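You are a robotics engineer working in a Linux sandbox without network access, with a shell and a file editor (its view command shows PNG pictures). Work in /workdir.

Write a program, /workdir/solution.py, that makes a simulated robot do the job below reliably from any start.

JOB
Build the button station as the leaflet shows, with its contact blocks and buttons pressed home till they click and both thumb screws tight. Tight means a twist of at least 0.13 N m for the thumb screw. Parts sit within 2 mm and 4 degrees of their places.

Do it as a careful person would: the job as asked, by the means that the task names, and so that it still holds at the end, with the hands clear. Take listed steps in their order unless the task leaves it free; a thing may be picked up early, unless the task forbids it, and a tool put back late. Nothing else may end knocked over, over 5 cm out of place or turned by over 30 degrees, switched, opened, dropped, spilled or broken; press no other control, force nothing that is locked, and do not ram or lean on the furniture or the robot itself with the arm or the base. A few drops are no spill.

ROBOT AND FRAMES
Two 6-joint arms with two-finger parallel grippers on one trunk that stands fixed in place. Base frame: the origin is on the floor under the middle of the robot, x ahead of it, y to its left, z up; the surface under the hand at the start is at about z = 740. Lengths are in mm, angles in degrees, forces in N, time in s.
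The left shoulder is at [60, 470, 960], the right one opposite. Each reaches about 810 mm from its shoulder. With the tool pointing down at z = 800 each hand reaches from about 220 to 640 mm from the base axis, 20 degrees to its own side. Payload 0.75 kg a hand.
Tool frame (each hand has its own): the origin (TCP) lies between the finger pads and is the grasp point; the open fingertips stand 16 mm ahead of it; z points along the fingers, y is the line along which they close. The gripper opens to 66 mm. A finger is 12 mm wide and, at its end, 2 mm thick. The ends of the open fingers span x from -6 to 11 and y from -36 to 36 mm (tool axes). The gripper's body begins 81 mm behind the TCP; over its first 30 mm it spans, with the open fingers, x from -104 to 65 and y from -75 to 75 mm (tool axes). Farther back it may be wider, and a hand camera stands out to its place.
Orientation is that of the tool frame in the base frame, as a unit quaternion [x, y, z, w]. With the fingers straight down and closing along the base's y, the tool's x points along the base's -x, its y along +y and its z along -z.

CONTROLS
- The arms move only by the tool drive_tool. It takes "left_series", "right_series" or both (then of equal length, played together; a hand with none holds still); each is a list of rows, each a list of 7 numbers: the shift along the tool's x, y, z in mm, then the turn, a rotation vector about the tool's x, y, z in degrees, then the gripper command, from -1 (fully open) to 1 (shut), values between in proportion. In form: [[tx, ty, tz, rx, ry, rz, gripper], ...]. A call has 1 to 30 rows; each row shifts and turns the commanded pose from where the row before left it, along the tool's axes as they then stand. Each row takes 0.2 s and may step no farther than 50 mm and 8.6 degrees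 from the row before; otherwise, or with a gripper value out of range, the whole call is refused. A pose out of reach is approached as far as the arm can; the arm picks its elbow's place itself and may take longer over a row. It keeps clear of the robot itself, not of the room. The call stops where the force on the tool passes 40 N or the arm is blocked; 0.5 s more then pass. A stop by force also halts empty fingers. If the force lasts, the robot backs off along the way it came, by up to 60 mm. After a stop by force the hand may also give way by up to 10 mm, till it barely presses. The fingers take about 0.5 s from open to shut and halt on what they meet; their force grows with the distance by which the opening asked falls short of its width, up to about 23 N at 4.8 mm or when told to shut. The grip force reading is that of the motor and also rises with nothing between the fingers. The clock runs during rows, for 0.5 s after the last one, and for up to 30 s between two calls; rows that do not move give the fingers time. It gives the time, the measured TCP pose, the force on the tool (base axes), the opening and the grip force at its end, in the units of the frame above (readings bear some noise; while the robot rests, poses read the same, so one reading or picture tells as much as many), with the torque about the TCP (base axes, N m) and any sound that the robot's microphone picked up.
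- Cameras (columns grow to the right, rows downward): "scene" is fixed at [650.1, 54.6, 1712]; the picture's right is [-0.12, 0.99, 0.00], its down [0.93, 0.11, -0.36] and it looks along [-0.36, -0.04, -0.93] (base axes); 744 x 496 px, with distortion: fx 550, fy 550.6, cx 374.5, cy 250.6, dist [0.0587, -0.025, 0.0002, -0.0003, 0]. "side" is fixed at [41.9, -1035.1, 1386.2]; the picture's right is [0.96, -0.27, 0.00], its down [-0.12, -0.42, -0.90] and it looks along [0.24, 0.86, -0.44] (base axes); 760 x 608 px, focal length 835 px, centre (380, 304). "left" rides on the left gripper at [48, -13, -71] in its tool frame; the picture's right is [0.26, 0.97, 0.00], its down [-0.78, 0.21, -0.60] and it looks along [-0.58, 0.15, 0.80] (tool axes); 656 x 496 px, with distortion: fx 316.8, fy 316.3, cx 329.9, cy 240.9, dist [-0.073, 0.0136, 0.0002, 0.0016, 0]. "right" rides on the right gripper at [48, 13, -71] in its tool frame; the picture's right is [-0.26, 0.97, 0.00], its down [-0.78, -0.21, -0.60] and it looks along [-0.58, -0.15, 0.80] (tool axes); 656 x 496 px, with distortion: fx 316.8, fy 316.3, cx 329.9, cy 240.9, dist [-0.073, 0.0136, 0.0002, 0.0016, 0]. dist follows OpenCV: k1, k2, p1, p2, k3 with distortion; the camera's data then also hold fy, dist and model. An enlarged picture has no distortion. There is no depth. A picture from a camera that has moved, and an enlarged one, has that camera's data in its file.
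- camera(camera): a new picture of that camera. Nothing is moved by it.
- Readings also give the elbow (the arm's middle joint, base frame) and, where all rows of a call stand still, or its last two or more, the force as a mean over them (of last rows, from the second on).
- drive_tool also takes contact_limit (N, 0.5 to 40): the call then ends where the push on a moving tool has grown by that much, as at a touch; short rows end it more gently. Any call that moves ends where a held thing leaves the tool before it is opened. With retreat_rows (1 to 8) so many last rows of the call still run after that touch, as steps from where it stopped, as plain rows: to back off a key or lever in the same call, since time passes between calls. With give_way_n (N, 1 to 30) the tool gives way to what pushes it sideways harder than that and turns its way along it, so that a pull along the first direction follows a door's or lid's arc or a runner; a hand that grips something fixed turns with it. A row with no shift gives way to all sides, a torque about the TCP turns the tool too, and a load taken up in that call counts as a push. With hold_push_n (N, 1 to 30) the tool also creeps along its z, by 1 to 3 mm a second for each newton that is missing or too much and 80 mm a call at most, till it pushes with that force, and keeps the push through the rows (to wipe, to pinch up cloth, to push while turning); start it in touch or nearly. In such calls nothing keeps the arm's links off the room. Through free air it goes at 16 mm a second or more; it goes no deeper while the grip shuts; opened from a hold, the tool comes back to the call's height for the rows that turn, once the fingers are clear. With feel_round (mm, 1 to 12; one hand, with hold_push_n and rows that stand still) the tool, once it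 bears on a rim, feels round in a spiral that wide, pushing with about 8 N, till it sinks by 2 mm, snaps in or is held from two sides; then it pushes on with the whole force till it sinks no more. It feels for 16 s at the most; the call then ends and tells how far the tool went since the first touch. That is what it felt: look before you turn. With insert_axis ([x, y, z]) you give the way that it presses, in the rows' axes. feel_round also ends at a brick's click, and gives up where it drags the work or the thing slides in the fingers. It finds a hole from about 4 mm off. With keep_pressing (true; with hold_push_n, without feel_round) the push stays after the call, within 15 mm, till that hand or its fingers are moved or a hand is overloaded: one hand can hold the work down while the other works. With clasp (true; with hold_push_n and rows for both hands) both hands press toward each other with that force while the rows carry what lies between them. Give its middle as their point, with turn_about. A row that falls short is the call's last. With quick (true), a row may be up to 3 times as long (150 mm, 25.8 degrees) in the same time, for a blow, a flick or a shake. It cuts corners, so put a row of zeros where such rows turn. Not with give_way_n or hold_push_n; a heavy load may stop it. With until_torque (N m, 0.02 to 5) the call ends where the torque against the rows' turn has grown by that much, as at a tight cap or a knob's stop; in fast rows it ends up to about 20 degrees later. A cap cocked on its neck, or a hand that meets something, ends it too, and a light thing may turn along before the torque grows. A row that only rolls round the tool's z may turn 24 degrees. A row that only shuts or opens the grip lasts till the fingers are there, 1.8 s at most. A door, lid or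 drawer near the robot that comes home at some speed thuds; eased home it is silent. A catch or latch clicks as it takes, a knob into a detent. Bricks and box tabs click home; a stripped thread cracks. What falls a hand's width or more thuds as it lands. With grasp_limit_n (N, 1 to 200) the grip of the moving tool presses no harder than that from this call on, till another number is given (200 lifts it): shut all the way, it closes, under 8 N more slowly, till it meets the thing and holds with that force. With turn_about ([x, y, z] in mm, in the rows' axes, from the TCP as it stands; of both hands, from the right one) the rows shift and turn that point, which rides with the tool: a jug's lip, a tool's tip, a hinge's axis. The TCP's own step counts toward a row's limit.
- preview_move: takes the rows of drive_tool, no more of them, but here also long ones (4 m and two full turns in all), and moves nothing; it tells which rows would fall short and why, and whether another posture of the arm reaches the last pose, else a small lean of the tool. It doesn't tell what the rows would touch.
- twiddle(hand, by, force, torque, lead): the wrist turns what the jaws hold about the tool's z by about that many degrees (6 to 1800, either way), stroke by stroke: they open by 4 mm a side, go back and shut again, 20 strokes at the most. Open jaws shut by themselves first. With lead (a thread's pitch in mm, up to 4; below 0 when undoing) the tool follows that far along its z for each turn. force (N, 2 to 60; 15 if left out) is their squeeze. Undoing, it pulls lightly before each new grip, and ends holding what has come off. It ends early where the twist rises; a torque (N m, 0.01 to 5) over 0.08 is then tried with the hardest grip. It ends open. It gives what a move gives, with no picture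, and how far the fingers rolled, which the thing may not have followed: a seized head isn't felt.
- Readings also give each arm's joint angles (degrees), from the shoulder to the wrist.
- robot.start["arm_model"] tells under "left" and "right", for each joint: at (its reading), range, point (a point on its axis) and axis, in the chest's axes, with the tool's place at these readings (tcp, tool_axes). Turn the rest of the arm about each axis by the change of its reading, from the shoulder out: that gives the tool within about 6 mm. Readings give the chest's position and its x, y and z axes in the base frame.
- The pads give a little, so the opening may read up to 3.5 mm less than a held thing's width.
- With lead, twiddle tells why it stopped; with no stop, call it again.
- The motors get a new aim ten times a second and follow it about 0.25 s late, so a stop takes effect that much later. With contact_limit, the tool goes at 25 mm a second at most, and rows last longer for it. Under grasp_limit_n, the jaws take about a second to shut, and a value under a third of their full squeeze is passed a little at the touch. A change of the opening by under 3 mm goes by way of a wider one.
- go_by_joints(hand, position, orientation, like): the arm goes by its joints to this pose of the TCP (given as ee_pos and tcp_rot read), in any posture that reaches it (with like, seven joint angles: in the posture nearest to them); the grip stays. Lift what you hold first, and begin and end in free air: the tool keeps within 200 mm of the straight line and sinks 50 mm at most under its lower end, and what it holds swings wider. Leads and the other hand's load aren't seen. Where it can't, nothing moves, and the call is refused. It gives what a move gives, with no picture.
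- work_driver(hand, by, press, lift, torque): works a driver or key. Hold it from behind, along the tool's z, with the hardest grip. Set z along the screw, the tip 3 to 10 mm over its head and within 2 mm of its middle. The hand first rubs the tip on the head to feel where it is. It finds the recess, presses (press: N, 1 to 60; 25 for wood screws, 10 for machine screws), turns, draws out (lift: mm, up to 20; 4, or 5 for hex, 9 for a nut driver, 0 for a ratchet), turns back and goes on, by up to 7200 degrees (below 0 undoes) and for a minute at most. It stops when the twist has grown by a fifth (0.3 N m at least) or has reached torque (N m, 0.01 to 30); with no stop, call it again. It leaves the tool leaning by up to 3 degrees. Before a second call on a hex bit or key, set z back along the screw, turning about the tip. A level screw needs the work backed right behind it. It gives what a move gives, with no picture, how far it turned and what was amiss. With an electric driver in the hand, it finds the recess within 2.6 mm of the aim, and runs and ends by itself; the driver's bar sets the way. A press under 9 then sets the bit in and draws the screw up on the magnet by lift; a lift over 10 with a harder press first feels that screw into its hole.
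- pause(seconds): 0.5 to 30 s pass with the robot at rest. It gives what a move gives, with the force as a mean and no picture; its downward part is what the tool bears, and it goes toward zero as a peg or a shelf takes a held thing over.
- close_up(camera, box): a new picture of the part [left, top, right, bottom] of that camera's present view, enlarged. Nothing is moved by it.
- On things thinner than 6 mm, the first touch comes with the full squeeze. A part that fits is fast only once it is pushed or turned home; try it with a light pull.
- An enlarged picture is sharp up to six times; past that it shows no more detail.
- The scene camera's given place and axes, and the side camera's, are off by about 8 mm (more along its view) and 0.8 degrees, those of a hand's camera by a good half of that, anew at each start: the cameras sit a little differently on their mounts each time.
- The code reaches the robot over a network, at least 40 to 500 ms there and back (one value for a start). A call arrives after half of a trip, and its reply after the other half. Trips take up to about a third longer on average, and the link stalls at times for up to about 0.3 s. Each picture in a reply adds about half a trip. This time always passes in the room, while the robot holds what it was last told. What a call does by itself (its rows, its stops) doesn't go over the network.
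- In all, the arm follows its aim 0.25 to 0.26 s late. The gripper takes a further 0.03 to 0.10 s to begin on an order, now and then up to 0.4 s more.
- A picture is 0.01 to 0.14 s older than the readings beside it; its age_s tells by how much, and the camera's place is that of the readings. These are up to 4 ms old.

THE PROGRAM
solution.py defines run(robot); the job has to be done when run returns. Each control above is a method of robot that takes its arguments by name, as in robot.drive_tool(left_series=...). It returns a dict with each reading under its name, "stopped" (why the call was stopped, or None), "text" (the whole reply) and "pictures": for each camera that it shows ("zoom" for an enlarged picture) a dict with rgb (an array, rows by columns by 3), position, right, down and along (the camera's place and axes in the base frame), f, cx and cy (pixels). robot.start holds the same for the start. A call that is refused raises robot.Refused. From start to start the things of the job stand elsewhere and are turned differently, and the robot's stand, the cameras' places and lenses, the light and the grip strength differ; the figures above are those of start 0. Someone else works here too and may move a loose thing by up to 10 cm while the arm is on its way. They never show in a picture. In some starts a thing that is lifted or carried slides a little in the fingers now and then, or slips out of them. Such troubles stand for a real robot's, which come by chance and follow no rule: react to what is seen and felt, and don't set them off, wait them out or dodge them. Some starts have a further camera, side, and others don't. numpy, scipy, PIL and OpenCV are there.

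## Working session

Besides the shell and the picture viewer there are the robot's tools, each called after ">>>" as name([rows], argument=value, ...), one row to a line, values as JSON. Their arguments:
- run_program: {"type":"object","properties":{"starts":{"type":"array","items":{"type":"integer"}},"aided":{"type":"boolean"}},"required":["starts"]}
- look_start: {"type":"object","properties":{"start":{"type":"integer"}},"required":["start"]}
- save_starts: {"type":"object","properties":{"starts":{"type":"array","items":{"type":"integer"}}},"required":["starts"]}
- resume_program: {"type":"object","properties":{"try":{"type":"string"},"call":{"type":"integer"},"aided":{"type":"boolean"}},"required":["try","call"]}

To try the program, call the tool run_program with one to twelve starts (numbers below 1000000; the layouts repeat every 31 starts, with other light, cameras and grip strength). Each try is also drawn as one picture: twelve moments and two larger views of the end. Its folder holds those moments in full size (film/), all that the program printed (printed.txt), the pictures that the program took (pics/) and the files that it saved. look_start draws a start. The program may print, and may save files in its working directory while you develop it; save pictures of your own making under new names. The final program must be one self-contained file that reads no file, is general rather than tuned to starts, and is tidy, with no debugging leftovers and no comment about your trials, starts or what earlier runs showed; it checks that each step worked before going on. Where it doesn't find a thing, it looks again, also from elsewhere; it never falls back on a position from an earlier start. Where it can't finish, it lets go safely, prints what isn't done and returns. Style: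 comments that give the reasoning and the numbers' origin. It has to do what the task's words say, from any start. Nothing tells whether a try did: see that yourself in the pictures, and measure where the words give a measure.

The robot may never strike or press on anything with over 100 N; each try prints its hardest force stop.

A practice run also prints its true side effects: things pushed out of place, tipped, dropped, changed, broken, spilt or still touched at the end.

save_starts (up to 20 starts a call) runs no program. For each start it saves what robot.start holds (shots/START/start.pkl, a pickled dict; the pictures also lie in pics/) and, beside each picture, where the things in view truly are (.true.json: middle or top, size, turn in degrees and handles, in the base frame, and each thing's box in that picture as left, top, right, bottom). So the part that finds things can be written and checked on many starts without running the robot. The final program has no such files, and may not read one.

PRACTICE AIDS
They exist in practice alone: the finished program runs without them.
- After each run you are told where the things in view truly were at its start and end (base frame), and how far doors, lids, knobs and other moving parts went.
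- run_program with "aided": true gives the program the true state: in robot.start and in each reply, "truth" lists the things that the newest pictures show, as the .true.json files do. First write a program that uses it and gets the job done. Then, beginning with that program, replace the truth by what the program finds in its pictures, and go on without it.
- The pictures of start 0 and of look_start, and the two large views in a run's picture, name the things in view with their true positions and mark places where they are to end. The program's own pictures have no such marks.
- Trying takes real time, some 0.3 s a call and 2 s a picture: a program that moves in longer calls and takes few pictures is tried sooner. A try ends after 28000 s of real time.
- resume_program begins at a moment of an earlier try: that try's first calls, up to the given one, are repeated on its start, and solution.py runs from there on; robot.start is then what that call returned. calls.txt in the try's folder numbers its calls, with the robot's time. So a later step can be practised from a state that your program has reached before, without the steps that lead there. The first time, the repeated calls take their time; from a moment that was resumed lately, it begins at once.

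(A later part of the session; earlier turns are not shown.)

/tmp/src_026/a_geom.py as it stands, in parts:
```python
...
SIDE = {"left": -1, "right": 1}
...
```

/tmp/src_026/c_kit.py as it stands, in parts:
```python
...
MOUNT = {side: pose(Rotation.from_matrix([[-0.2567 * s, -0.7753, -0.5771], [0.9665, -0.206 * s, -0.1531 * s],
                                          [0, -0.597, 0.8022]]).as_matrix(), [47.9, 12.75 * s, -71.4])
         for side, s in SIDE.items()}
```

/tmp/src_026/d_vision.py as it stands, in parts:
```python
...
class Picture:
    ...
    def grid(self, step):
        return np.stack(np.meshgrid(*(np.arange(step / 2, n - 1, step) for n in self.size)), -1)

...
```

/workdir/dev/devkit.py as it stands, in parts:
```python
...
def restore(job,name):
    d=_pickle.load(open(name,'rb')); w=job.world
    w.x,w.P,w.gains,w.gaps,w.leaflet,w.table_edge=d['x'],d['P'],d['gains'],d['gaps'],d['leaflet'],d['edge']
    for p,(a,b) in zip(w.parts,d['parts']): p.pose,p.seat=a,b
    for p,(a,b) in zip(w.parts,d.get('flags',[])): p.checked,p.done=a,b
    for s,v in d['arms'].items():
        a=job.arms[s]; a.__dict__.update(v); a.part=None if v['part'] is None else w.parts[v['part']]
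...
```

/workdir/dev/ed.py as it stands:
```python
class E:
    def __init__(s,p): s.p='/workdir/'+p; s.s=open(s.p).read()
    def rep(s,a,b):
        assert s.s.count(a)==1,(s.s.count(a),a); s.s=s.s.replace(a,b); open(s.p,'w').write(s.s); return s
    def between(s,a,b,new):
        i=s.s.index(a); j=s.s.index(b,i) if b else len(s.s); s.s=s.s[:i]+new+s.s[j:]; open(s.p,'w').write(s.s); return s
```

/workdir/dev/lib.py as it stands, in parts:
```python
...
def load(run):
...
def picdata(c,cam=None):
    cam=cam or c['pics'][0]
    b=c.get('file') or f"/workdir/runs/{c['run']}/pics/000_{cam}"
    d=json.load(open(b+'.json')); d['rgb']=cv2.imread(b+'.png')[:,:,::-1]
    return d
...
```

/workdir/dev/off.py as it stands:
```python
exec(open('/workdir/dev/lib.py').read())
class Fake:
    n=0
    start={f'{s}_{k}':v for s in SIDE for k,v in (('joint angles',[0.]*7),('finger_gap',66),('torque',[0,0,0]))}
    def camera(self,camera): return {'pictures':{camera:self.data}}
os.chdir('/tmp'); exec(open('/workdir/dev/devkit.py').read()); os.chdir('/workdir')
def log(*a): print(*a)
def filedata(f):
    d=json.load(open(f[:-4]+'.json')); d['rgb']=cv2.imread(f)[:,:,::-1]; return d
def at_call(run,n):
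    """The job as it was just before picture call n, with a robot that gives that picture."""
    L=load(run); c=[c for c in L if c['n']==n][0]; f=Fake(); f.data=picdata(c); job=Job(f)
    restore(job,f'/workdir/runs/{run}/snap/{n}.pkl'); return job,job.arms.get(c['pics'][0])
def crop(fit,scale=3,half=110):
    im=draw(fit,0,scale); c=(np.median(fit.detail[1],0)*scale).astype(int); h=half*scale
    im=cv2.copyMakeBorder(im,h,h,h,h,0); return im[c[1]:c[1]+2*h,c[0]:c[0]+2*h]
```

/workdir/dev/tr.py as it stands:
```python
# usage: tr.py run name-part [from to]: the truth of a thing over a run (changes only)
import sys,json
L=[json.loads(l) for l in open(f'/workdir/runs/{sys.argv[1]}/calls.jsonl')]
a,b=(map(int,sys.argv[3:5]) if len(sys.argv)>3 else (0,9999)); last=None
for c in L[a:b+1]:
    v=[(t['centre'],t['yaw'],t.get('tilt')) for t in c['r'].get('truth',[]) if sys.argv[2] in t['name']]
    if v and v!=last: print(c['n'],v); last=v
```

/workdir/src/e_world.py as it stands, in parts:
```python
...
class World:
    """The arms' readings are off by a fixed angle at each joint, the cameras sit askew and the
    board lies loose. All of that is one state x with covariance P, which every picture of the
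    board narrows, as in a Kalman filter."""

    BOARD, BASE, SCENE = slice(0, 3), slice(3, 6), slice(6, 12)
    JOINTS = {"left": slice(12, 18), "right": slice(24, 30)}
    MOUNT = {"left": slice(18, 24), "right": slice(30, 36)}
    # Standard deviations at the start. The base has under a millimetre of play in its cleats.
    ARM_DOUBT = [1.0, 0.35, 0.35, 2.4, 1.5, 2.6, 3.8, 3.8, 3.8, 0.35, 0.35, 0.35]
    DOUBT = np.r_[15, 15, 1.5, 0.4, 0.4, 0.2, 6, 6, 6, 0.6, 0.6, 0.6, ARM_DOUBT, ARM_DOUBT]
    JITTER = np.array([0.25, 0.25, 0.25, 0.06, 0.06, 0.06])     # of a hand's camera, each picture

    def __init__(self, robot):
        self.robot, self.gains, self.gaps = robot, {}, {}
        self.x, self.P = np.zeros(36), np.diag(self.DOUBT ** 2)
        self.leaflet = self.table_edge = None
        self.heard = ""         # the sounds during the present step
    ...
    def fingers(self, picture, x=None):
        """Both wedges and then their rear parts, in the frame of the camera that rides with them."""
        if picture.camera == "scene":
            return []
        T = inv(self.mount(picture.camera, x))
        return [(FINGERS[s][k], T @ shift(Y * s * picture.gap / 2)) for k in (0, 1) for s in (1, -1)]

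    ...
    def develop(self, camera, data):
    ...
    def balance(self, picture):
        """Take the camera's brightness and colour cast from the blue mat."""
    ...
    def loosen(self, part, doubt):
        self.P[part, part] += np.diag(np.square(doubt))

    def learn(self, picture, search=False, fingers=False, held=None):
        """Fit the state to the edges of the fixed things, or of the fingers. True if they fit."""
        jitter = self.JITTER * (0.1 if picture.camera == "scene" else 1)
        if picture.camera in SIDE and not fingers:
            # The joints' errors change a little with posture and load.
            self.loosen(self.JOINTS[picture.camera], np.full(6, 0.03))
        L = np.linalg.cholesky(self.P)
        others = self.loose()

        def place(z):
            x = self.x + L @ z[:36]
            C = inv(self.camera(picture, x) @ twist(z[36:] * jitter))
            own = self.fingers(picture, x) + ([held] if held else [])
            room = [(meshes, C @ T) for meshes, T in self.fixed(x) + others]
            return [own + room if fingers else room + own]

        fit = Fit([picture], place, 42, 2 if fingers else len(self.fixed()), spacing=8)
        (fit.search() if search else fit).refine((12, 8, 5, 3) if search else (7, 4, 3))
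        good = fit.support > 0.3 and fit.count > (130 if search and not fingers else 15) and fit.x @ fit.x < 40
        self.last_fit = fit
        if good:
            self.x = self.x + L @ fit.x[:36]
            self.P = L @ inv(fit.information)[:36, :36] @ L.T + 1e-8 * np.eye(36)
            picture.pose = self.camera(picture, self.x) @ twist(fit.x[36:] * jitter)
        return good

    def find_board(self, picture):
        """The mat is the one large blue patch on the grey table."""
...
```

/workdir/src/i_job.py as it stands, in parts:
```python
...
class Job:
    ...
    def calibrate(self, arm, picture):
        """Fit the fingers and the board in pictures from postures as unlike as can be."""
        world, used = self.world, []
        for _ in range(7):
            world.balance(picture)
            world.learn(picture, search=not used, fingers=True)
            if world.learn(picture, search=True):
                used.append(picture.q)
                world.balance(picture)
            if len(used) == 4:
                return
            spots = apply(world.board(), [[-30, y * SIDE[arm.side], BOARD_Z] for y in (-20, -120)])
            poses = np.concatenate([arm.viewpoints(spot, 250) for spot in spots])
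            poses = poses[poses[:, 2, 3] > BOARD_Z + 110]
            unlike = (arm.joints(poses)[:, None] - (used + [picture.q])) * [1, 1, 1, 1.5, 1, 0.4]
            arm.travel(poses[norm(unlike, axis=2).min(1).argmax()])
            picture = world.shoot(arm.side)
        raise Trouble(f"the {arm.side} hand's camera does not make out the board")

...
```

View /workdir/view/a.png

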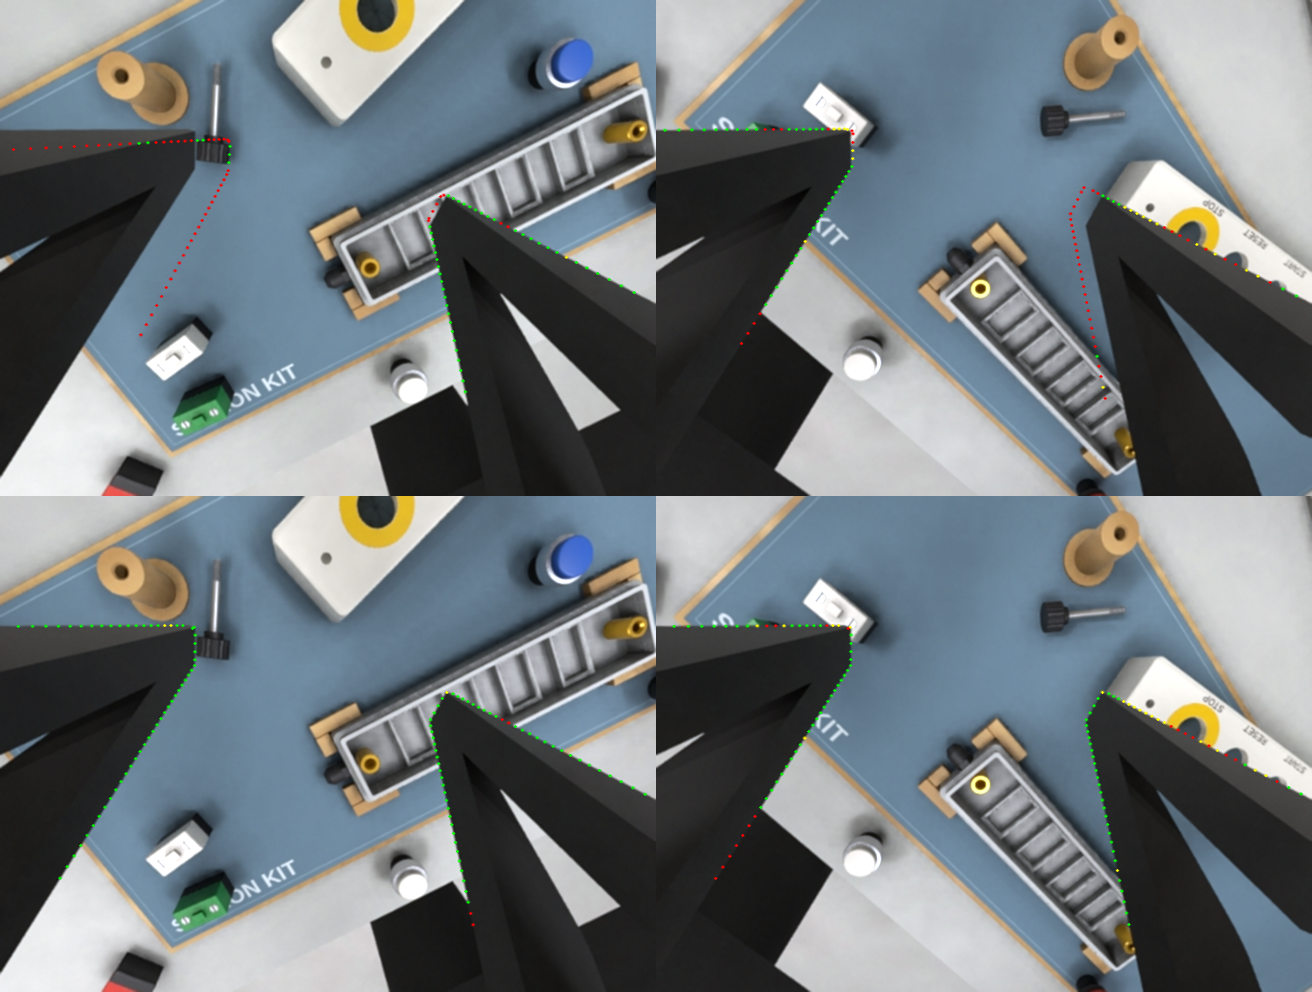

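```bash
cd /workdir; export OMP_NUM_THREADS=1; cp -r src /tmp/src_027; cat > /tmp/e.py <<'E'
exec(open('/workdir/dev/ed.py').read())
e=E('src/e_world.py')
e.rep("ARM_DOUBT = [1.0, 0.35, 0.35, 2.4, 1.5, 2.6, 3.8, 3.8, 3.8, 0.35, 0.35, 0.35]","ARM_DOUBT = [1.0, 0.45, 0.45, 2.6, 1.5, 2.6, 3.5, 3.5, 6, 0.35, 0.35, 0.35]")
e.rep('''"""Fit the state to the edges of the fixed things, or of the fingers. True if they fit."""''','''"""Fit the state to the edges of the fixed things, or of the fingers.

        Gives the share of those edges that were found, and 0 if the fit is not to be believed.
        """''')
e.rep('''        return good

    def find_board''','''        return fit.support * good

    def find_fingers(self, picture):
        """A camera is off most along its view, and a fit from too far off catches one finger only."""
        x, P, tries = self.x, self.P, []
        for along in (0, 7, -7, 14, -14):
            self.x, self.P = x + along * np.eye(36)[self.MOUNT[picture.camera]][2], P
            tries.append((self.learn(picture, search=True, fingers=True), self.x, self.P))
        support, *best = max(tries, key=lambda t: t[0])
        self.x, self.P = best if support > 0.45 else (x, P)
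        return support > 0.45

    def find_board''')
E
python /tmp/e.py; cat > /tmp/f2.py <<'E'
exec(open('/workdir/dev/off.py').read())
def log(*a): pass
seen=set(); out=[]
for r in sorted(glob.glob('/workdir/runs/02[3-7]_start*'),reverse=True)[int(sys.argv[1])::2]:
    s=r.split('_start')[1]; run=os.path.basename(r)
    if s in seen or not os.path.exists(r+'/snap'): continue
    seen.add(s); L=load(run)
    sn=sorted(glob.glob(r+'/snap/*.pkl'),key=lambda f:int(os.path.basename(f)[:-4]))
    job=Job(Fake()); restore(job,sn[-1]); xf=job.world.x.copy()
    for side in SIDE:
        job=Job(Fake()); restore(job,sn[1]); w=job.world; w.x[12:]=0; w.P=np.diag(World.DOUBT**2); w.gaps[side]=66.; w.gains.pop(side,None)
        p=w.develop(side,picdata(L[0],side)); w.balance(p)
        sups=[]; ol=World.learn
        def l2(self,*a,**k): v=ol(self,*a,**k); sups.append(v); return v
        World.learn=l2; ok=w.find_fingers(p); World.learn=ol
        print(s,side,ok,np.array(sups),(w.x-xf)[w.MOUNT[side]][:3].round(1),flush=True)
E
(python /tmp/f2.py 0 > /tmp/o0 &  python /tmp/f2.py 1 > /tmp/o1; wait); cat /tmp/o0 /tmp/o1 | sort -u -k1,2
```

```text
100 left True [0.78 0.78 0.77 0.78 0.77] [ 0.5 -0.1  0.2]
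100 right True [0.69 0.69 0.69 0.69 0.69] [-0.4  0.2 -0.2]
101 left True [0.69 0.69 0.68 0.69 0.68] [-0.1 -0.2  0.4]
101 right True [0.76 0.76 0.75 0.76 0.75] [-0.3  0.1  0.1]
104 left True [0.79 0.79 0.79 0.8  0.79] [-0.3 -0.1  0.2]
104 right True [0.73 0.73 0.74 0.73 0.74] [ 0.9  0.1 -0. ]
106 left True [0.79 0.79 0.79 0.79 0.79] [-0.1  0.3 -0.4]
106 right True [0.77 0.77 0.77 0.77 0.77] [-0.   0.1 -0.3]
108 left True [0.75 0.75 0.75 0.75 0.75] [-0.1  0.3 -0.1]
108 right True [0.74 0.74 0.73 0.74 0.73] [-0.6 -0.1  0.4]
110 left True [0.81 0.81 0.81 0.81 0.81] [-0.4  0.  -0.1]
110 right True [0.84 0.84 0.84 0.83 0.84] [-0.4  0.1  0.1]
117 left True [0.83 0.83 0.83 0.83 0.83] [0.4 0.1 0.1]
117 right True [0.66 0.66 0.66 0.66 0.66] [0.  0.3 0.1]
119 left True [0.8 0.8 0.8 0.8 0.8] [-0.2  0.4 -0.3]
119 right True [0.73 0.73 0.73 0.73 0.73] [ 0.1 -0.1  0.1]
121 left True [0.86 0.86 0.87 0.86 0.87] [ 0.1 -0.1  0. ]
121 right True [0.8 0.8 0.8 0.8 0.8] [-0.3  0.4 -0.1]
126 left True [0.71 0.71 0.71 0.71 0.71] [ 0.1 -0.1 -0. ]
126 right True [0.77 0.77 0.77 0.76 0.77] [-0.  -0.2  0.4]
130 left True [0.82 0.82 0.82 0.82 0.82] [-0.2  0.   0.1]
130 right True [0.81 0.81 0.81 0.81 0.81] [-0.3  0.1 -0. ]
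133 left True [0.81 0.82 0.39 0.82 0.39] [ 1.  -2.5  9.2]
133 right True [0.84 0.84 0.84 0.84 0.84] [2.4 2.3 5.5]
134 left True [0.7  0.7  0.7  0.71 0.7 ] [-0.3  0.1 -0.1]
134 right True [0.73 0.73 0.73 0.73 0.73] [-0.8  0.3 -0.1]
138 left True [0.78 0.78 0.78 0.78 0.78] [-0.2 -0.1  0.2]
138 right True [0.78 0.79 0.78 0.79 0.78] [-0.7  0.5 -0.2]
140 left True [0.75 0.75 0.75 0.75 0.75] [-0.1  0.3 -0.1]
140 right True [0.76 0.76 0.76 0.76 0.36] [ 0.1 -0.1 -0.3]
142 left True [0.61 0.61 0.61 0.61 0.61] [ 0.6 -0.3  0. ]
142 right True [0.7 0.7 0.7 0.7 0.7] [-0.   0.1 -0.4]
143 left True [0.76 0.76 0.76 0.76 0.76] [0.5 0.4 0.1]
143 right True [0.84 0.84 0.84 0.84 0.84] [-0.1 -0.   0.1]
144 left True [0.82 0.82 0.82 0.82 0.82] [0.3 0.3 0.1]
144 right True [0.84 0.84 0.84 0.84 0.84] [0.7 0.3 0.2]
145 left True [0.84 0.84 0.84 0.84 0.84] [-0.2 -0.1 -0.1]
145 right True [0.86 0.86 0.86 0.86 0.86] [-0.2  0.3 -0.6]
146 left True [0.81 0.81 0.81 0.81 0.81] [-0.4 -0.   0.5]
146 right True [0.84 0.84 0.84 0.84 0.84] [0.2 0.  0.6]
150 left True [0.85 0.85 0.85 0.85 0.85] [-0.6  0.4  0.4]
150 right True [0.75 0.75 0.75 0.75 0.75] [-0.1 -0.1  0.1]
63 left True [0.79 0.79 0.8  0.79 0.8 ] [0.3 0.1 0. ]
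63 right True [0.83 0.83 0.83 0.83 0.82] [-0.4  0.2  0.2]
65 left True [0.84 0.84 0.84 0.84 0.84] [-0.4  0.   0.2]
65 right True [0.8  0.8  0.8  0.8  0.81] [ 0.1  0.  -0. ]
74 left True [0.66 0.66 0.66 0.66 0.67] [-0.3 -0.  -0. ]
74 right True [0.79 0.79 0.79 0.79 0.79] [ 0.3 -0.1  0.2]
93 left True [0.8 0.8 0.8 0.8 0.8] [0.3 0.2 0.1]
93 right True [0.7  0.7  0.7  0.53 0.7 ] [-0.1  0.3  0.1]
97 left True [0.82 0.82 0.82 0.82 0.82] [-0.3  0.1 -0.1]
97 right True [0.69 0.69 0.69 0.68 0.69] [0.9 0.5 0.2]
98 left True [0.82 0.82 0.82 0.82 0.82] [ 0.1 -0.1 -0.1]
98 right True [0.78 0.78 0.78 0.79 0.78] [0.2 0.  0.3]Traceback (most recent call last):
  File "/tmp/f2.py", line 12, in <module>
    p=w.develop(side,picdata(L[0],side)); w.balance(p)
                     ~~~~~~~^^^^^^^^^^^
  File "<string>", line 36, in picdata
FileNotFoundError: [Errno 2] No such file or directory: '/workdir/runs/024_start3/pics/000_left.json'
Traceback (most recent call last):
  File "/tmp/f2.py", line 11, in <module>
    job=Job(Fake()); restore(job,sn[1]); w=job.world; w.x[12:]=0; w.P=np.diag(World.DOUBT**2); w.gaps[side]=66.; w.gains.pop(side,None)
                                 ~~^^^
IndexError: list index out of range
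```

```bash
cd /workdir; export OMP_NUM_THREADS=1; cat > /tmp/e.py <<'E'
exec(open('/workdir/dev/ed.py').read())
e=E('src/i_job.py')
e.rep('''        world, used = self.world, []
        for _ in range(7):
            world.balance(picture)
            world.learn(picture, search=not used, fingers=True)
            if world.learn(picture, search=True):
                used.append(picture.q)
                world.balance(picture)
''','''        world, used, fingers = self.world, [], False
        for _ in range(9):
            world.balance(picture)
            if fingers:
                world.learn(picture, fingers=True)
            fingers = fingers or world.find_fingers(picture)
            if fingers and world.learn(picture, search=True):
                used.append(picture.q)
                world.balance(picture)
            elif used:
                # An earlier picture may have been misread.
                world.loosen(World.BOARD, [4, 4, 0.7])
                world.loosen(World.JOINTS[arm.side], World.DOUBT[World.JOINTS[arm.side]] / 2)
''')
E
python /tmp/e.py; awk -F'[][]' '$2>=590' runs/027_start138/log.txt | grep -v 'learn.*True' | cut -c1-220; tail -12 runs/027_start138/printed.txt; echo; awk -F'[][]' '$2>=130 && $2<=200' runs/027_start138/log.txt | grep -v 'learn.*True' | cut -c1-200
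```

```text
[590] take off [-0.8  2.4 -1.   0.   0.2 -0.3]
[591] take off [-1.1 -1.5  0.6  1.1  0.3  0.7]
[594] aim [  2.1   0.9 -11.3] [11.5  0.   1.2  0.  -0.4 -1.2  0.2] sup 0.57
[596] aim [1.9 2.4 4.1] [ 2.   0.  -0.   0.  -0.1 -0.5 -0.1] sup 0.61
[598] aim [0.5 0.2 4.4] [ 0.8  0.  -0.   0.  -0.1  0.2 -0.1] sup 0.58
[599] entered blue button snap e [ 0.4 -1.2 -0.8  0.7 -0.2 -0. ] z -0.5
[602] MOVE white button   right final 6.3 w 28.8 tilt 15 15 at [ 591. -210.  779.]  cpu 180
[604] found white button [('white', 183, 0.61, 0), ('white', 161, 0.47, 0), ('white', 88, 0.33, 0)] [-2.9 -0.7 -0.1]
[604] MOVE white button checked  right final 6.3 w 28.8 tilt 15 15 at [ 588. -211.  779.]  cpu 181
[608] take off [-0.7  0.1  0.2 -0.  -1.1  0.1]
[611] aim [  0.4   0.1 -11.5] [11.5  0.   1.1  0.  -0.1 -0.8  0.1] sup 0.48
[613] aim [1.2 2.1 2.9] [ 1.5  0.  -0.   0.   0.  -0.4  0. ] sup 0.49
[615] aim [0.8 2.  3.6] [ 0.8  0.  -0.   0.   0.1 -0.2  0. ] sup 0.50
    return np.column_stack([np.r_[T[:3, 3] - here[:3, 3], rotvec(T @ inv(here))] for T in near]) * 100
                                                          ~~~~~~^^^^^^^^^^^^^^^
  File "solution.py", line 37, in rotvec
    return Rotation.from_matrix(R[:3, :3]).as_rotvec(degrees=True)
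           ~~~~~~~~~~~~~~~~~~~~^^^^^^^^^^^
  File "scipy/spatial/transform/_rotation.pyx", line 1159, in scipy.spatial.transform._rotation.Rotation.from_matrix
    u, s, vh = gufunc(a, signature=signature)
               ~~~~~~^^^^^^^^^^^^^^^^^^^^^^^^
    raise LinAlgError("SVD did not converge")
numpy.linalg.LinAlgError: SVD did not converge

[130] aim [ 0.9 -0.9 -1.8] [ 1.8  0.   0.   0.  -0.2 -0.4  0.3] sup 0.90
[132] aim [ 0.5 -0.9 -1. ] [ 1.3  0.   0.   0.   0.2 -0.2 -0.3] sup 0.91
[134] aim [ 0.7 -0.5 -0.4] [ 0.9  0.   0.   0.  -0.2 -0.2  0.3] sup 0.91
[135] entered cover  e [-0.3  0.2 -0.3 -0.4  0.4 -1.1] z 7.8
[136] TROUBLE the cover has missed its place
[140] MOVE cover  held left final 3.4 w 58.5 tilt 2 3 at [402.  16. 845.]  cpu 96
[142] aim [ 2.9 -4.  -2.2] [ 5.4  0.   0.   0.  -0.1 -1.2  0.1] sup 0.92
[144] aim [ 0.9 -1.1 -1. ] [ 1.7  0.   0.   0.   0.1 -0.4 -0.2] sup 0.92
[146] aim [ 0.5 -0.5 -1.1] [ 1.1  0.   0.   0.   0.  -0.2 -0.2] sup 0.92
[147] entered cover  e [-0.1  0.6  0.1 -0.7  0.4 -0.8] z 11.5
[148] TROUBLE the cover has missed its place
[152] MOVE cover  held left final 3.2 w 58.5 tilt 4 3 at [402.  18. 851.]  cpu 100
[154] aim [ 2.6 -2.9 -4.9] [ 5.4  0.   0.   0.  -0.2 -1.3  0.2] sup 0.91
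[156] aim [ 0.6 -1.  -4.1] [ 2.6  0.   0.   0.   0.1 -0.6 -0.3] sup 0.92
[158] aim [-0.9  1.8 -3.2] [ 0.7  0.   0.   0.  -0.3  0.1  0.4] sup 0.92
[159] entered cover  e [-0.2  0.5  0.4 -0.4 -0.1 -0.9] z 7.7
[160] TROUBLE the cover has missed its place
[164] MOVE cover  held left final 2.6 w 58.5 tilt 5 6 at [403.  18. 847.]  cpu 104
[166] aim [ 2.  -2.9 -5.7] [ 5.4  0.   0.   0.  -0.1 -1.3  0.2] sup 0.93
[168] aim [ 0.5 -0.3 -3.4] [ 1.8  0.   0.   0.   0.1 -0.4 -0.3] sup 0.93
[170] aim [-0.2  0.9 -3.2] [ 0.6  0.   0.   0.  -0.  -0.1 -0.1] sup 0.93
[171] entered cover  e [-0.2  0.2  0.6 -0.5  0.  -0.9] z 9.7
[172] TROUBLE the cover has missed its place
[176] MOVE cover  held left stage 9.2 w 58.5 tilt 7 7 at [402.  20. 849.] ([484.0, 84.0], 0) cpu 109
[182] MOVE cover   left final 0.2 w 58 tilt 5 5 at [484.  88. 782.]  cpu 110
[184] found cover [('cover', 2130, 0.82, 1), ('cover', 2128, 0.83, 0)] [-1.8 -0.9 -0.1]
[184] MOVE cover checked  left final 0.2 w 58 tilt 5 5 at [483.  87. 782.]  cpu 111
[188] take off [-1.5  2.9  3.4 -1.  -0.5 -0. ]
[189] take off [-0.2 -0.7  3.9 -0.  -0.1 -0.3]
[192] aim [  2.2   0.6 -12.7] [12.9  0.   1.5  0.  -0.8 -1.4  0.7] sup 0.83
[194] aim [-0.  -1.5 -2.2] [ 2.2  0.   0.   0.   0.3 -0.4 -0.1] sup 0.87
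[196] aim [-1.4  1.6 -1.2] [ 1.5  0.   0.   0.   0.2  0.4 -0.3] sup 0.87
[198] aim [-0.8  1.6 -1. ] [ 1.3  0.   0.   0.  -0.1  0.3 -0. ] sup 0.86
[200] aim [ 0.  -1.1 -2.4] [ 1.8  0.   0.   0.   0.2 -0.4 -0.2] sup 0.87
```

```bash
cd /workdir; awk -F'[][]' '$2<=190' runs/027_start145/log.txt | grep -v 'learn.*True' | grep -v ' aim ' | cut -c1-260 | head -60; python dev/tr.py 027_start145 'white contact' | head -20
```

```text
[29] SURVEY [('red block', ([532, 296, 764], 0)), ('blue block', ([466, 92, 764], 0)), ('green block', ([563, 356, 764], 0)), ('white block', ([337, 577, 757], 165)), ('cover', ([529, 7, 783], 0)), ('first screw', ([440, 356, 759], 88)), ('second screw', ([586
[29] MOVE green contact block   left final 0.0 w 17.8 tilt 0 0 at [566. 355. 778.]  cpu 46
[31] found green contact block [('green', 300, 0.75, 0), ('green', 299, 0.75, 0), ('green', 275, 0.73, 0)] [ 0.  -0.3  0.1]
[31] MOVE green contact block checked  left final 0.0 w 17.8 tilt 0 0 at [566. 354. 778.]  cpu 48
[35] take off [-0.7  0.2 -0.4 -0.   1.1 -0.1]
[47] entered green contact block snap e [ 0.  -0.5  0.2  0.6  1.  -0. ] z -1.5
[50] MOVE red contact block   left final 0.4 w 17.8 tilt 5 5 at [534. 299. 777.]  cpu 52
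[52] found red contact block [('red', 260, 0.63, 0), ('red', 259, 0.62, 0), ('red', 252, 0.66, 1)] [-0.1 -0.9  0.2]
[52] MOVE red contact block checked  left final 0.4 w 17.8 tilt 5 5 at [530. 291. 777.]  cpu 54
[56] take off [-0.6 -1.   2.   1.1  0.3  0.1]
[57] take off [-0.9  1.7  1.1  0.5  0.5  0.2]
[69] entered red contact block snap e [-0.2 -0.7 -0.  -0.4  0.1 -0.3] z -1.1
[72] MOVE blue contact block   left final 0.1 w 17.8 tilt 0 0 at [466.  95. 778.]  cpu 59
[75] found blue contact block [('blue', 267, 0.64, 0), ('blue', 262, 0.63, 0), ('blue', 247, 0.64, 1)] [-1.4  0.7 -0.1]
[75] MOVE blue contact block checked  left final 0.1 w 17.8 tilt 0 0 at [465.  96. 778.]  cpu 61
[79] take off [ 0.4  0.4  0.8 -0.8 -0.3 -0.2]
[87] entered blue contact block snap e [-0.1 -0.9  0.9  0.5  0.4 -0.2] z -1.9
[90] MOVE white contact block   left stage 24.0 w 17.8 tilt 36 40 at [345. 580. 758.] ([348.0, 247.0], 90) cpu 77
[92] learn left  False sup 0.00 n 0 chi 0.0 moved [ 0.  0. -0. -0.  0. -0.] board [452.6  70.6  -0.   -0.6   0.1   0.1] 0.0s
[92] learn left  False sup 0.00 n 0 chi 0.0 moved [ 0.  0. -0. -0.  0. -0.] board [452.6  70.6  -0.   -0.6   0.1   0.1] 0.0s
[92] found white contact block [] None
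[94] learn left  False sup 0.00 n 0 chi 0.0 moved [ 0.  0.  0.  0. -0. -0.] board [452.6  70.6  -0.   -0.6   0.1   0.1] 0.0s
[94] learn left  False sup 0.00 n 0 chi 0.0 moved [ 0.  0.  0.  0. -0. -0.] board [452.6  70.6  -0.   -0.6   0.1   0.1] 0.0s
[94] found white contact block [] None
[94] TROUBLE the white contact block is not where it was
[108] SURVEY [('white block', ([365, 576, 755], 164)), ('cover', ([529, 7, 783], 0)), ('first screw', ([441, 356, 759], 88)), ('second screw', ([586, -43, 758], 90)), ('red button', ([499, -214, 771], 0)), ('blue button', ([318, -96, 767], 0)), ('green button'
[108] MOVE white contact block   left stage 25.6 w 34.0 tilt 39 35 at [375. 580. 762.] ([347.0, 249.0], 90) cpu 119
[110] learn left  False sup 0.00 n 0 chi 0.0 moved [0. 0. 0. 0. 0. 0.] board [452.7  70.4   0.1  -0.6   0.1   0.1] 0.0s
[110] learn left  False sup 0.00 n 0 chi 0.0 moved [0. 0. 0. 0. 0. 0.] board [452.7  70.4   0.1  -0.6   0.1   0.1] 0.0s
[110] found white contact block [] None
[112] learn left  False sup 0.00 n 0 chi 0.0 moved [-0.  0. -0. -0.  0.  0.] board [452.7  70.4   0.1  -0.6   0.1   0.1] 0.0s
[112] learn left  False sup 0.00 n 0 chi 0.0 moved [-0.  0. -0. -0.  0.  0.] board [452.7  70.4   0.1  -0.6   0.1   0.1] 0.0s
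[112] found white contact block [] None
[112] TROUBLE the white contact block is not where it was
[126] SURVEY [('white block', ([342, 577, 757], 165)), ('cover', ([529, 7, 783], 0)), ('first screw', ([441, 356, 759], 87)), ('second screw', ([586, -43, 758], 90)), ('red button', ([499, -214, 771], 0)), ('blue button', ([318, -96, 767], 0)), ('green button'
[126] MOVE white contact block   left stage 24.0 w 17.8 tilt 36 40 at [351. 580. 758.] ([348.0, 247.0], 90) cpu 159
[128] learn left  False sup 0.00 n 0 chi 0.0 moved [ 0.  0.  0.  0. -0. -0.] board [452.7  70.4   0.1  -0.5   0.2   0.1] 0.0s
[128] learn left  False sup 0.00 n 0 chi 0.0 moved [ 0.  0.  0.  0. -0. -0.] board [452.7  70.4   0.1  -0.5   0.2   0.1] 0.0s
[128] found white contact block [] None
[130] learn left  False sup 0.00 n 0 chi 0.0 moved [ 0.  0. -0. -0.  0.  0.] board [452.7  70.4   0.1  -0.5   0.2   0.1] 0.0s
[130] learn left  False sup 0.00 n 0 chi 0.0 moved [ 0.  0. -0. -0.  0.  0.] board [452.7  70.4   0.1  -0.5   0.2   0.1] 0.0s
[130] found white contact block [] None
[130] TROUBLE the white contact block is not where it was
[144] SURVEY [('white block', ([363, 569, 755], 164)), ('cover', ([529, 7, 783], 0)), ('first screw', ([586, -43, 758], 90)), ('second screw', ([442, 356, 758], 88)), ('red button', ([499, -214, 771], 0)), ('blue button', ([318, -96, 767], 0)), ('green button'
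[144] MOVE white contact block   left stage 25.6 w 34.0 tilt 40 35 at [373. 573. 762.] ([347.0, 249.0], 90) cpu 189
[146] learn left  False sup 0.00 n 0 chi 0.0 moved [ 0. -0.  0.  0.  0. -0.] board [452.7  70.4   0.1  -0.5   0.3   0.1] 0.0s
[146] learn left  False sup 0.00 n 0 chi 0.0 moved [ 0. -0.  0.  0.  0. -0.] board [452.7  70.4   0.1  -0.5   0.3   0.1] 0.0s
[146] found white contact block [] None
[148] learn left  False sup 0.00 n 0 chi 0.0 moved [-0.  0.  0.  0. -0.  0.] board [452.7  70.4   0.1  -0.5   0.3   0.1] 0.0s
[148] learn left  False sup 0.00 n 0 chi 0.0 moved [-0.  0.  0.  0. -0.  0.] board [452.7  70.4   0.1  -0.5   0.3   0.1] 0.0s
[148] found white contact block [] None
[148] TROUBLE the white contact block is not where it was
[162] SURVEY [('white block', ([341, 578, 757], 165)), ('cover', ([529, 7, 783], 0)), ('first screw', ([442, 356, 758], 88)), ('second screw', ([586, -43, 758], 90)), ('red button', ([499, -214, 771], 0)), ('blue button', ([318, -96, 767], 0)), ('green button'
[162] MOVE white contact block   left stage 24.0 w 17.8 tilt 36 40 at [350. 581. 758.] ([348.0, 247.0], 90) cpu 221
[164] learn left  False sup 0.00 n 0 chi 0.0 moved [ 0.  0.  0.  0. -0. -0.] board [452.7  70.4   0.1  -0.5   0.3   0.1] 0.0s
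[164] learn left  False sup 0.00 n 0 chi 0.0 moved [ 0.  0.  0.  0. -0. -0.] board [452.7  70.4   0.1  -0.5   0.3   0.1] 0.0s
[164] found white contact block [] None
[166] learn left  False sup 0.00 n 0 chi 0.0 moved [ 0. -0.  0.  0. -0.  0.] board [452.7  70.4   0.1  -0.5   0.3   0.1] 0.0s
[166] learn left  False sup 0.00 n 0 chi 0.0 moved [ 0. -0.  0.  0. -0.  0.] board [452.7  70.4   0.1  -0.5   0.3   0.1] 0.0s
[166] found white contact block [] None
0 [([286.0, 234.0, 755.0], 107.0, 0)]
```

```bash
cd /workdir; export OMP_NUM_THREADS=1; cat src/f_find.py; python - <<'E'
exec(open('/workdir/dev/off.py').read())
L=load('027_start145')
cs=[c for c in L if c['pics'] and c['n']<30]; print([(c['n'],c['pics']) for c in cs])
ims=[cv2.imread(c['file']+'.png') for c in cs if c['pics'][0] in('zoom','scene') and 'file' in c]
grid([ims[1],ims[3],ims[5],cv2.imread(L[92]['file']+'.png')],2,sc=.9)
E
```

```text
# ----------------------------------------------------------------------------------------------
# Finding parts: draw each way a part can lie, and keep what explains the picture best
# ----------------------------------------------------------------------------------------------

def tint_and_shade(seen, expected):
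    """The squared difference in tint, and the logarithm of the ratio of brightness."""
    seen, expected = seen + 0.06, expected + 0.06
    a, b = seen.sum(-1, keepdims=True), expected.sum(-1, keepdims=True)
    return ((seen / a - expected / b) ** 2).sum(-1), np.log(a / b)[..., 0]


def ground(things, point):
    """The height of whatever a part would rest on at this point; none rests on the leaflet."""
    above = inv(pose(rot(180 * X), [*point[:2], 1000]))
    depth = cast([(meshes, above @ T) for meshes, T in things if meshes is not LEAFLET], Z[None])[0]
    return max(round(1000 - min(depth[0], 1000), 1), TABLE_Z)


class Patch:
    """The pixels of a grid, and how badly the known things explain each of them."""

    def __init__(self, world, picture, uv, things):
        self.picture, self.uv, self.things = picture, uv, things
        self.items = world.backdrop(picture, things)
        owner, self.paint, normal = picture.draw(self.items, uv)
        self.seen = picture.at(uv)
        # Nothing shows behind a finger or the leaflet, and the table's edge ends the search.
        ground = picture.on_level(uv, TABLE_Z + 10)
        self.free = (picture.contains(uv, 1) & ((owner < 0) | (owner >= len(world.fingers(picture))))
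                     & (self.paint != MATERIALS.index("paper")))
        self.on_table = ground[..., 0] > world.table_edge
        tint, shade = tint_and_shade(self.seen, picture.look(self.paint, normal))
        # Table and mat are each as bright as their lighter half is hereabouts.
        plain = np.zeros_like(self.free)
        for name in ("table", "mat"):
            mine = (self.paint == MATERIALS.index(name)) & self.free & self.on_table
            if (mine & (tint < 0.05 ** 2)).sum() > 40:
                shade[mine] -= np.percentile(shade[mine & (tint < 0.05 ** 2)], 60)
            plain |= mine
        self.plain, self.tint, self.shade = plain, tint, shade
        lit = (shade / np.where(plain, 0.09, 0.22)) ** 2
        shadow = np.where(shade < 0, 2.5 + (np.minimum(shade + 0.5, 0) / 0.15) ** 2, 99)
        self.cost = np.minimum(tint / np.where(plain, 0.025, 0.05) ** 2 + np.minimum(lit, shadow), 10)
        self.cost = np.where(self.on_table, self.cost, np.minimum(self.cost, 3))
        self.maps = {}

    def gain(self, paint, top):
        """For each pixel: how much better this paint explains it than the known things do."""
        if (paint, top) not in self.maps:
            name = MATERIALS[paint]
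            expected = np.minimum(COLOURS[paint] * (1.0 if top else 0.7), 1 / self.picture.gain)
            tint, shade = tint_and_shade(self.seen, expected)
            # Metal mirrors anything; coloured plastic fades in highlights.
            spread = 0.45 if name == "steel" else 0.17 if name in ("white", "cover") and top else 0.3
            fade = 0.04 if np.ptp(COLOURS[paint]) < 0.1 else 0.075
            cost = tint / fade ** 2 + (shade / spread) ** 2 + 2 * np.log(spread / 0.12)
            self.maps[paint, top] = ((self.cost - np.minimum(cost, 10)) * self.free).astype(np.float32)
        return self.maps[paint, top]

    def layers(self, meshes, T):
        """The part alone as masks, one for each paint on its tops and on its sides."""
        owner, paint, normal = self.picture.draw([(meshes, inv(self.picture.pose) @ T)], self.uv)
        label = np.where(owner == 0, 2 * paint + (normal @ self.picture.pose[2, :3] > 0.5), -1)
        return {divmod(int(k), 2): label == k for k in np.unique(label) if k >= 0}


class Sighting:
    """A part of some kind and colour at a pose, fitted to one picture."""

    def __init__(self, patch, kind, colour, T):
        self.patch, self.kind, self.colour, self.pose = patch, kind, colour, T
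        self.score = self.support = 0.0

    @property
    def centre(self):
        return apply(self.pose, self.kind.centre)

    @property
    def plain(self):
        """Stains, lettering and shadows may have a part's colour, but not its edges."""
        return self.score > 25 and self.support > 0.24

    def refine(self, lift=0.3, tilt=0.5):
        """Fit the edges, with that much doubt about height and tilt, and weigh the evidence."""
        patch, kind, meshes = self.patch, self.kind, self.kind.meshes[self.colour]
        picture, start = patch.picture, self.pose @ shift(kind.centre)
        C, doubt = inv(picture.pose), np.array([2.5, 2.5, lift, tilt, tilt, 7])
        scale = picture.f / norm(start[:3, 3] - picture.pose[:3, 3])

        def moved(x):
            return nudge(start, x * doubt) @ shift(-kind.centre)

        fit = Fit([picture], lambda x: [[(meshes, C @ moved(x))] + patch.items], 6,
                  spacing=max(3, 2 * scale))
        if kind is COVER:
            fit.search(3, 200)
        fit.refine([max(3, int(mm * scale)) for mm in ((4, 4, 2, 1) if tilt > 2 else (3, 1.5, 1))])
        found = Sighting(patch, kind, self.colour, moved(fit.x))
        area = sum(patch.gain(*key)[mask].sum() for key, mask in patch.layers(meshes, found.pose).items())
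        step = norm(patch.uv[0, 1] - patch.uv[0, 0]) / scale
        found.support, found.fit = fit.support, fit
        found.area = area * step ** 2
        found.edge = (fit.support - 0.25) * fit.count * fit.spacing / scale
        found.score = found.area / 40 + found.edge - fit.x @ fit.x / 2
        # A fit that is free to tilt always gains a little, so it has to gain clearly.
        found.score -= (6 + 0.12 * abs(found.edge)) * (tilt > 2)
        return found

    def settle(self):
        """A picture hardly tells how far off a part is; but it neither hovers nor sinks in."""
        points, sight = apply(self.pose, self.kind.points), self.centre - self.patch.picture.pose[:3, 3]
        under = points[norm((points - self.centre)[:, :2], axis=1) < 25]
        gap = under[:, 2].min() - ground(self.patch.things, self.centre)
        if abs(gap) > 1.5 and self.kind is not COVER:
            self.pose = shift(-sight * gap / sight[2]) @ self.pose
        return self


def patch_round(world, picture, point, half, things):
    scale = picture.f / norm(point - picture.pose[:3, 3])
    s = np.linspace(-half, half, 91) * scale
    return Patch(world, picture, picture.pixel(point) + np.stack(np.meshgrid(s, s), -1), things)


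def placings(world, kind, uv, picture, things):
    """The ways in which a part seen at this pixel may lie."""
    spot = picture.on_level(uv, BOARD_Z + 12)
    local = apply(inv(world.board()), spot)[:2]
    inset = BOARD_HALF - np.abs(local)
    levels = {z for z, may in ((BOARD_Z, inset.min() > -12), (TABLE_Z, inset.min() < 8)) if may}
    # One that has slipped out of the jaws may also lie in the base or on the cover.
    for z in BOARD_Z + np.array([FLOOR, RIM, COVER_TOP - LEDGE, COVER_TOP]):
        level = ground(things, picture.on_level(uv, z + 12))
        levels |= {level} if level > BOARD_Z + 2 and abs(level - z) < 9 else set()
    turns = [rot(Z * yaw) @ rot(v) for v, period in kind.rests
             for yaw in range(0, period, 10 if kind in (SCREW, COVER) else 20)]
    ways = [(R, z) for R in turns for z in levels]
    if kind is BLOCK and -28 < inset.min() < 5:
        # A block may stand on the table with one end up on the board's edge.
        outward = np.eye(3)[inset.argmin()] * np.sign(local[inset.argmin()])
        ways += [(rot(np.cross(Z, outward) * 21) @ R, TABLE_Z) for R in turns[:27]]
    for R, z in ways:
        height = apply(kind.resting(R, spot[:2], z), kind.centre)[2]
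        yield kind.resting(R, picture.on_level(uv, height)[:2], z)


def identify(world, picture, point, kinds, things, reach=14, expected=None):
    """Sightings of these kinds within reach (mm) of a point, the best first.

    expected: a colour and a pose that are worth trying in any case.
    """
    half = max(kind.radius for kind in kinds) + reach + 3
    patch, uv = patch_round(world, picture, point, half, things), picture.pixel(point)
    n, step = int(np.ceil(reach / half * 45)), patch.uv[0, 1, 0] - patch.uv[0, 0, 0]
    guesses = []
    for kind in kinds:
        stand_in = MATERIALS.index(next(iter(kind.meshes)))
        for T in placings(world, kind, uv, picture, things):
            layers = patch.layers(kind.shape, T)
            if not layers:
                continue
            u, v, w, h = cv2.boundingRect(np.any(list(layers.values()), 0)[n:-n, n:-n].astype(np.uint8))
            masks = {key: m[n + v:n + v + h, n + u:n + u + w].astype(np.float32) for key, m in layers.items()}

            def slide(paint, top, mask):
                return cv2.matchTemplate(patch.gain(paint, top)[v:v + h + 2 * n, u:u + w + 2 * n],
                                         mask, cv2.TM_CCORR)

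            shared = sum(slide(*key, m) for key, m in masks.items() if key[0] != stand_in)
            for colour in kind.meshes:
                total = shared + sum(slide(MATERIALS.index(colour), key[1], m)
                                     for key, m in masks.items() if key[0] == stand_in)
                _, best, _, at = cv2.minMaxLoc(total)
                centre = apply(T, kind.centre)
                moved = picture.on_level(uv + (np.array(at) - n) * step, centre[2]) - centre
                guesses.append((best * (half / 45) ** 2, kind, colour, shift(moved) @ T))
    guesses.sort(key=lambda g: -g[0])
    # Only the best few unlike guesses are worth fitting.
    found = []
    for area, kind, colour, T in guesses:
        if len(found) == 8 or area < 0.6 * guesses[0][0] - 500:
            break
        alike = [f for f in found if (f.kind, f.colour) == (kind, colour)]
        if len(alike) < 4 and all(norm(f.pose[:3, 2] - T[:3, 2]) > 0.3 or abs(f.pose[2, 3] - T[2, 3]) > 5
                                  or not kind.round and abs(f.pose[:3, 0] @ T[:3, 0]) < 0.85 for f in alike):
            found.append(Sighting(patch, kind, colour, T))
    if expected:
        found.append(Sighting(patch, kinds[0], *expected))
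    found = sorted((f.refine() for f in found), key=lambda f: -f.score)
    # A part may be propped on something, unless it stands on a round end.
    found += [f.refine(2.5, 7) for f in found[:2]
              if not (f.kind is COVER and f.support > 0.5 or f.kind.round and abs(f.pose[2, 2]) > 0.99)]
    return sorted((f.settle() for f in found), key=lambda f: -f.score)


def seeds(world, picture, things):
    """Points at which something shows that the known things do not explain, the plainest first."""
    scale = picture.f / norm(picture.on_level(picture.size / 2, TABLE_Z) - picture.pose[:3, 3])
    uv = picture.grid(max(2.0, 2.2 * scale))
    patch = Patch(world, picture, uv, things)
    # The light changes across a whole picture, so here brightness counts against the surroundings.
    around = cv2.medianBlur(np.clip(patch.shade * 100 + 128, 0, 255).astype(np.uint8), 31) / 100 - 1.28
    shade = patch.shade - np.where(patch.plain, around, 0)
    odd = np.minimum(patch.tint / 0.04 ** 2 + (shade / np.where(shade > 0, 0.1, 0.25)) ** 2, 8)
    odd = np.where(patch.plain, odd, np.maximum(patch.cost - 4, 0)) * patch.free * patch.on_table
    # Opening takes out lines and lettering, which are thinner than any part.
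    odd = cv2.morphologyEx(odd.astype(np.float32), cv2.MORPH_OPEN, np.ones((3, 3), np.uint8))
    odd = cv2.GaussianBlur(odd, (0, 0), 3)
    peaks = (odd == cv2.dilate(odd, np.ones((11, 11), np.uint8))) & (odd > 1.5)
    return picture.on_level(uv[peaks][np.argsort(-odd[peaks])], BOARD_Z + 12)


def find_cover(world, picture, things):
    """The cover is known by its yellow ring; wood and brass are far less yellow."""
    spot = picture.on_level(picture.size / 2, TABLE_Z)
    uv = picture.grid(max(2.0, 3 * picture.f / norm(spot - picture.pose[:3, 3])))
    patch = Patch(world, picture, uv, things)
    yellow = (patch.seen[..., :2].min(-1) - patch.seen[..., 2] > 0.35) & patch.free & patch.on_table
    yellow = cv2.GaussianBlur(yellow.astype(np.float32), (0, 0), 5)
    if yellow.max() < 0.1:
        return []
    at = uv.reshape(-1, 2)[yellow.argmax()]
    return identify(world, picture, picture.on_level(at, BOARD_Z + 35), [COVER], things, 9)


def share_out(world, pictures, parts):
    """Search the pictures for these parts, and give each the place that suits it best.

    An upturned button hides its colour, and gets the one that is left over.
    """
    things, places = world.fixed() + world.loose(), []
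    kinds = list({part.kind: None for part in parts if part.kind is not COVER})
    for picture in pictures if parts else []:
        if world.cover in parts:
            places.append(find_cover(world, picture, things))
        for point in seeds(world, picture, things) if kinds else []:
            known = [k for k, found in enumerate(places) if found and norm((found[0].centre - point)[:2]) < 22]
            margin = 22 * picture.f / norm(point - picture.pose[:3, 3])
            if any(places[k][0].support > 0.5 for k in known) or not picture.contains(picture.pixel(point), margin):
                continue
            found = [f for f in identify(world, picture, point, kinds, things) if f.plain]
            same = [f for f in places if f and found and norm((f[0].centre - found[0].centre)[:2]) < 16]
            if same:
                same[0][:] = sorted(same[0] + found, key=lambda f: -f.score)
            else:
                places.append(found)
    best = [[next((f for f in found if f.plain and (f.kind, f.colour) == (p.kind, p.colour)), None)
             for p in parts] for found in places]
    scores = np.reshape([[f.score if f else 0 for f in row] for row in best], (len(places), len(parts)))
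    for i, j in zip(*linear_sum_assignment(-scores)):
        if best[i][j]:
            parts[j].pose = best[i][j].pose
[(0, ['scene', 'right', 'left', 'side']), (3, ['scene']), (5, ['left']), (7, ['left']), (10, ['left']), (14, ['right']), (17, ['right']), (19, ['right']), (21, ['scene']), (22, ['zoom']), (23, ['zoom']), (24, ['zoom']), (25, ['zoom']), (26, ['zoom']), (27, ['zoom']), (28, ['zoom']), (29, ['zoom'])]
```

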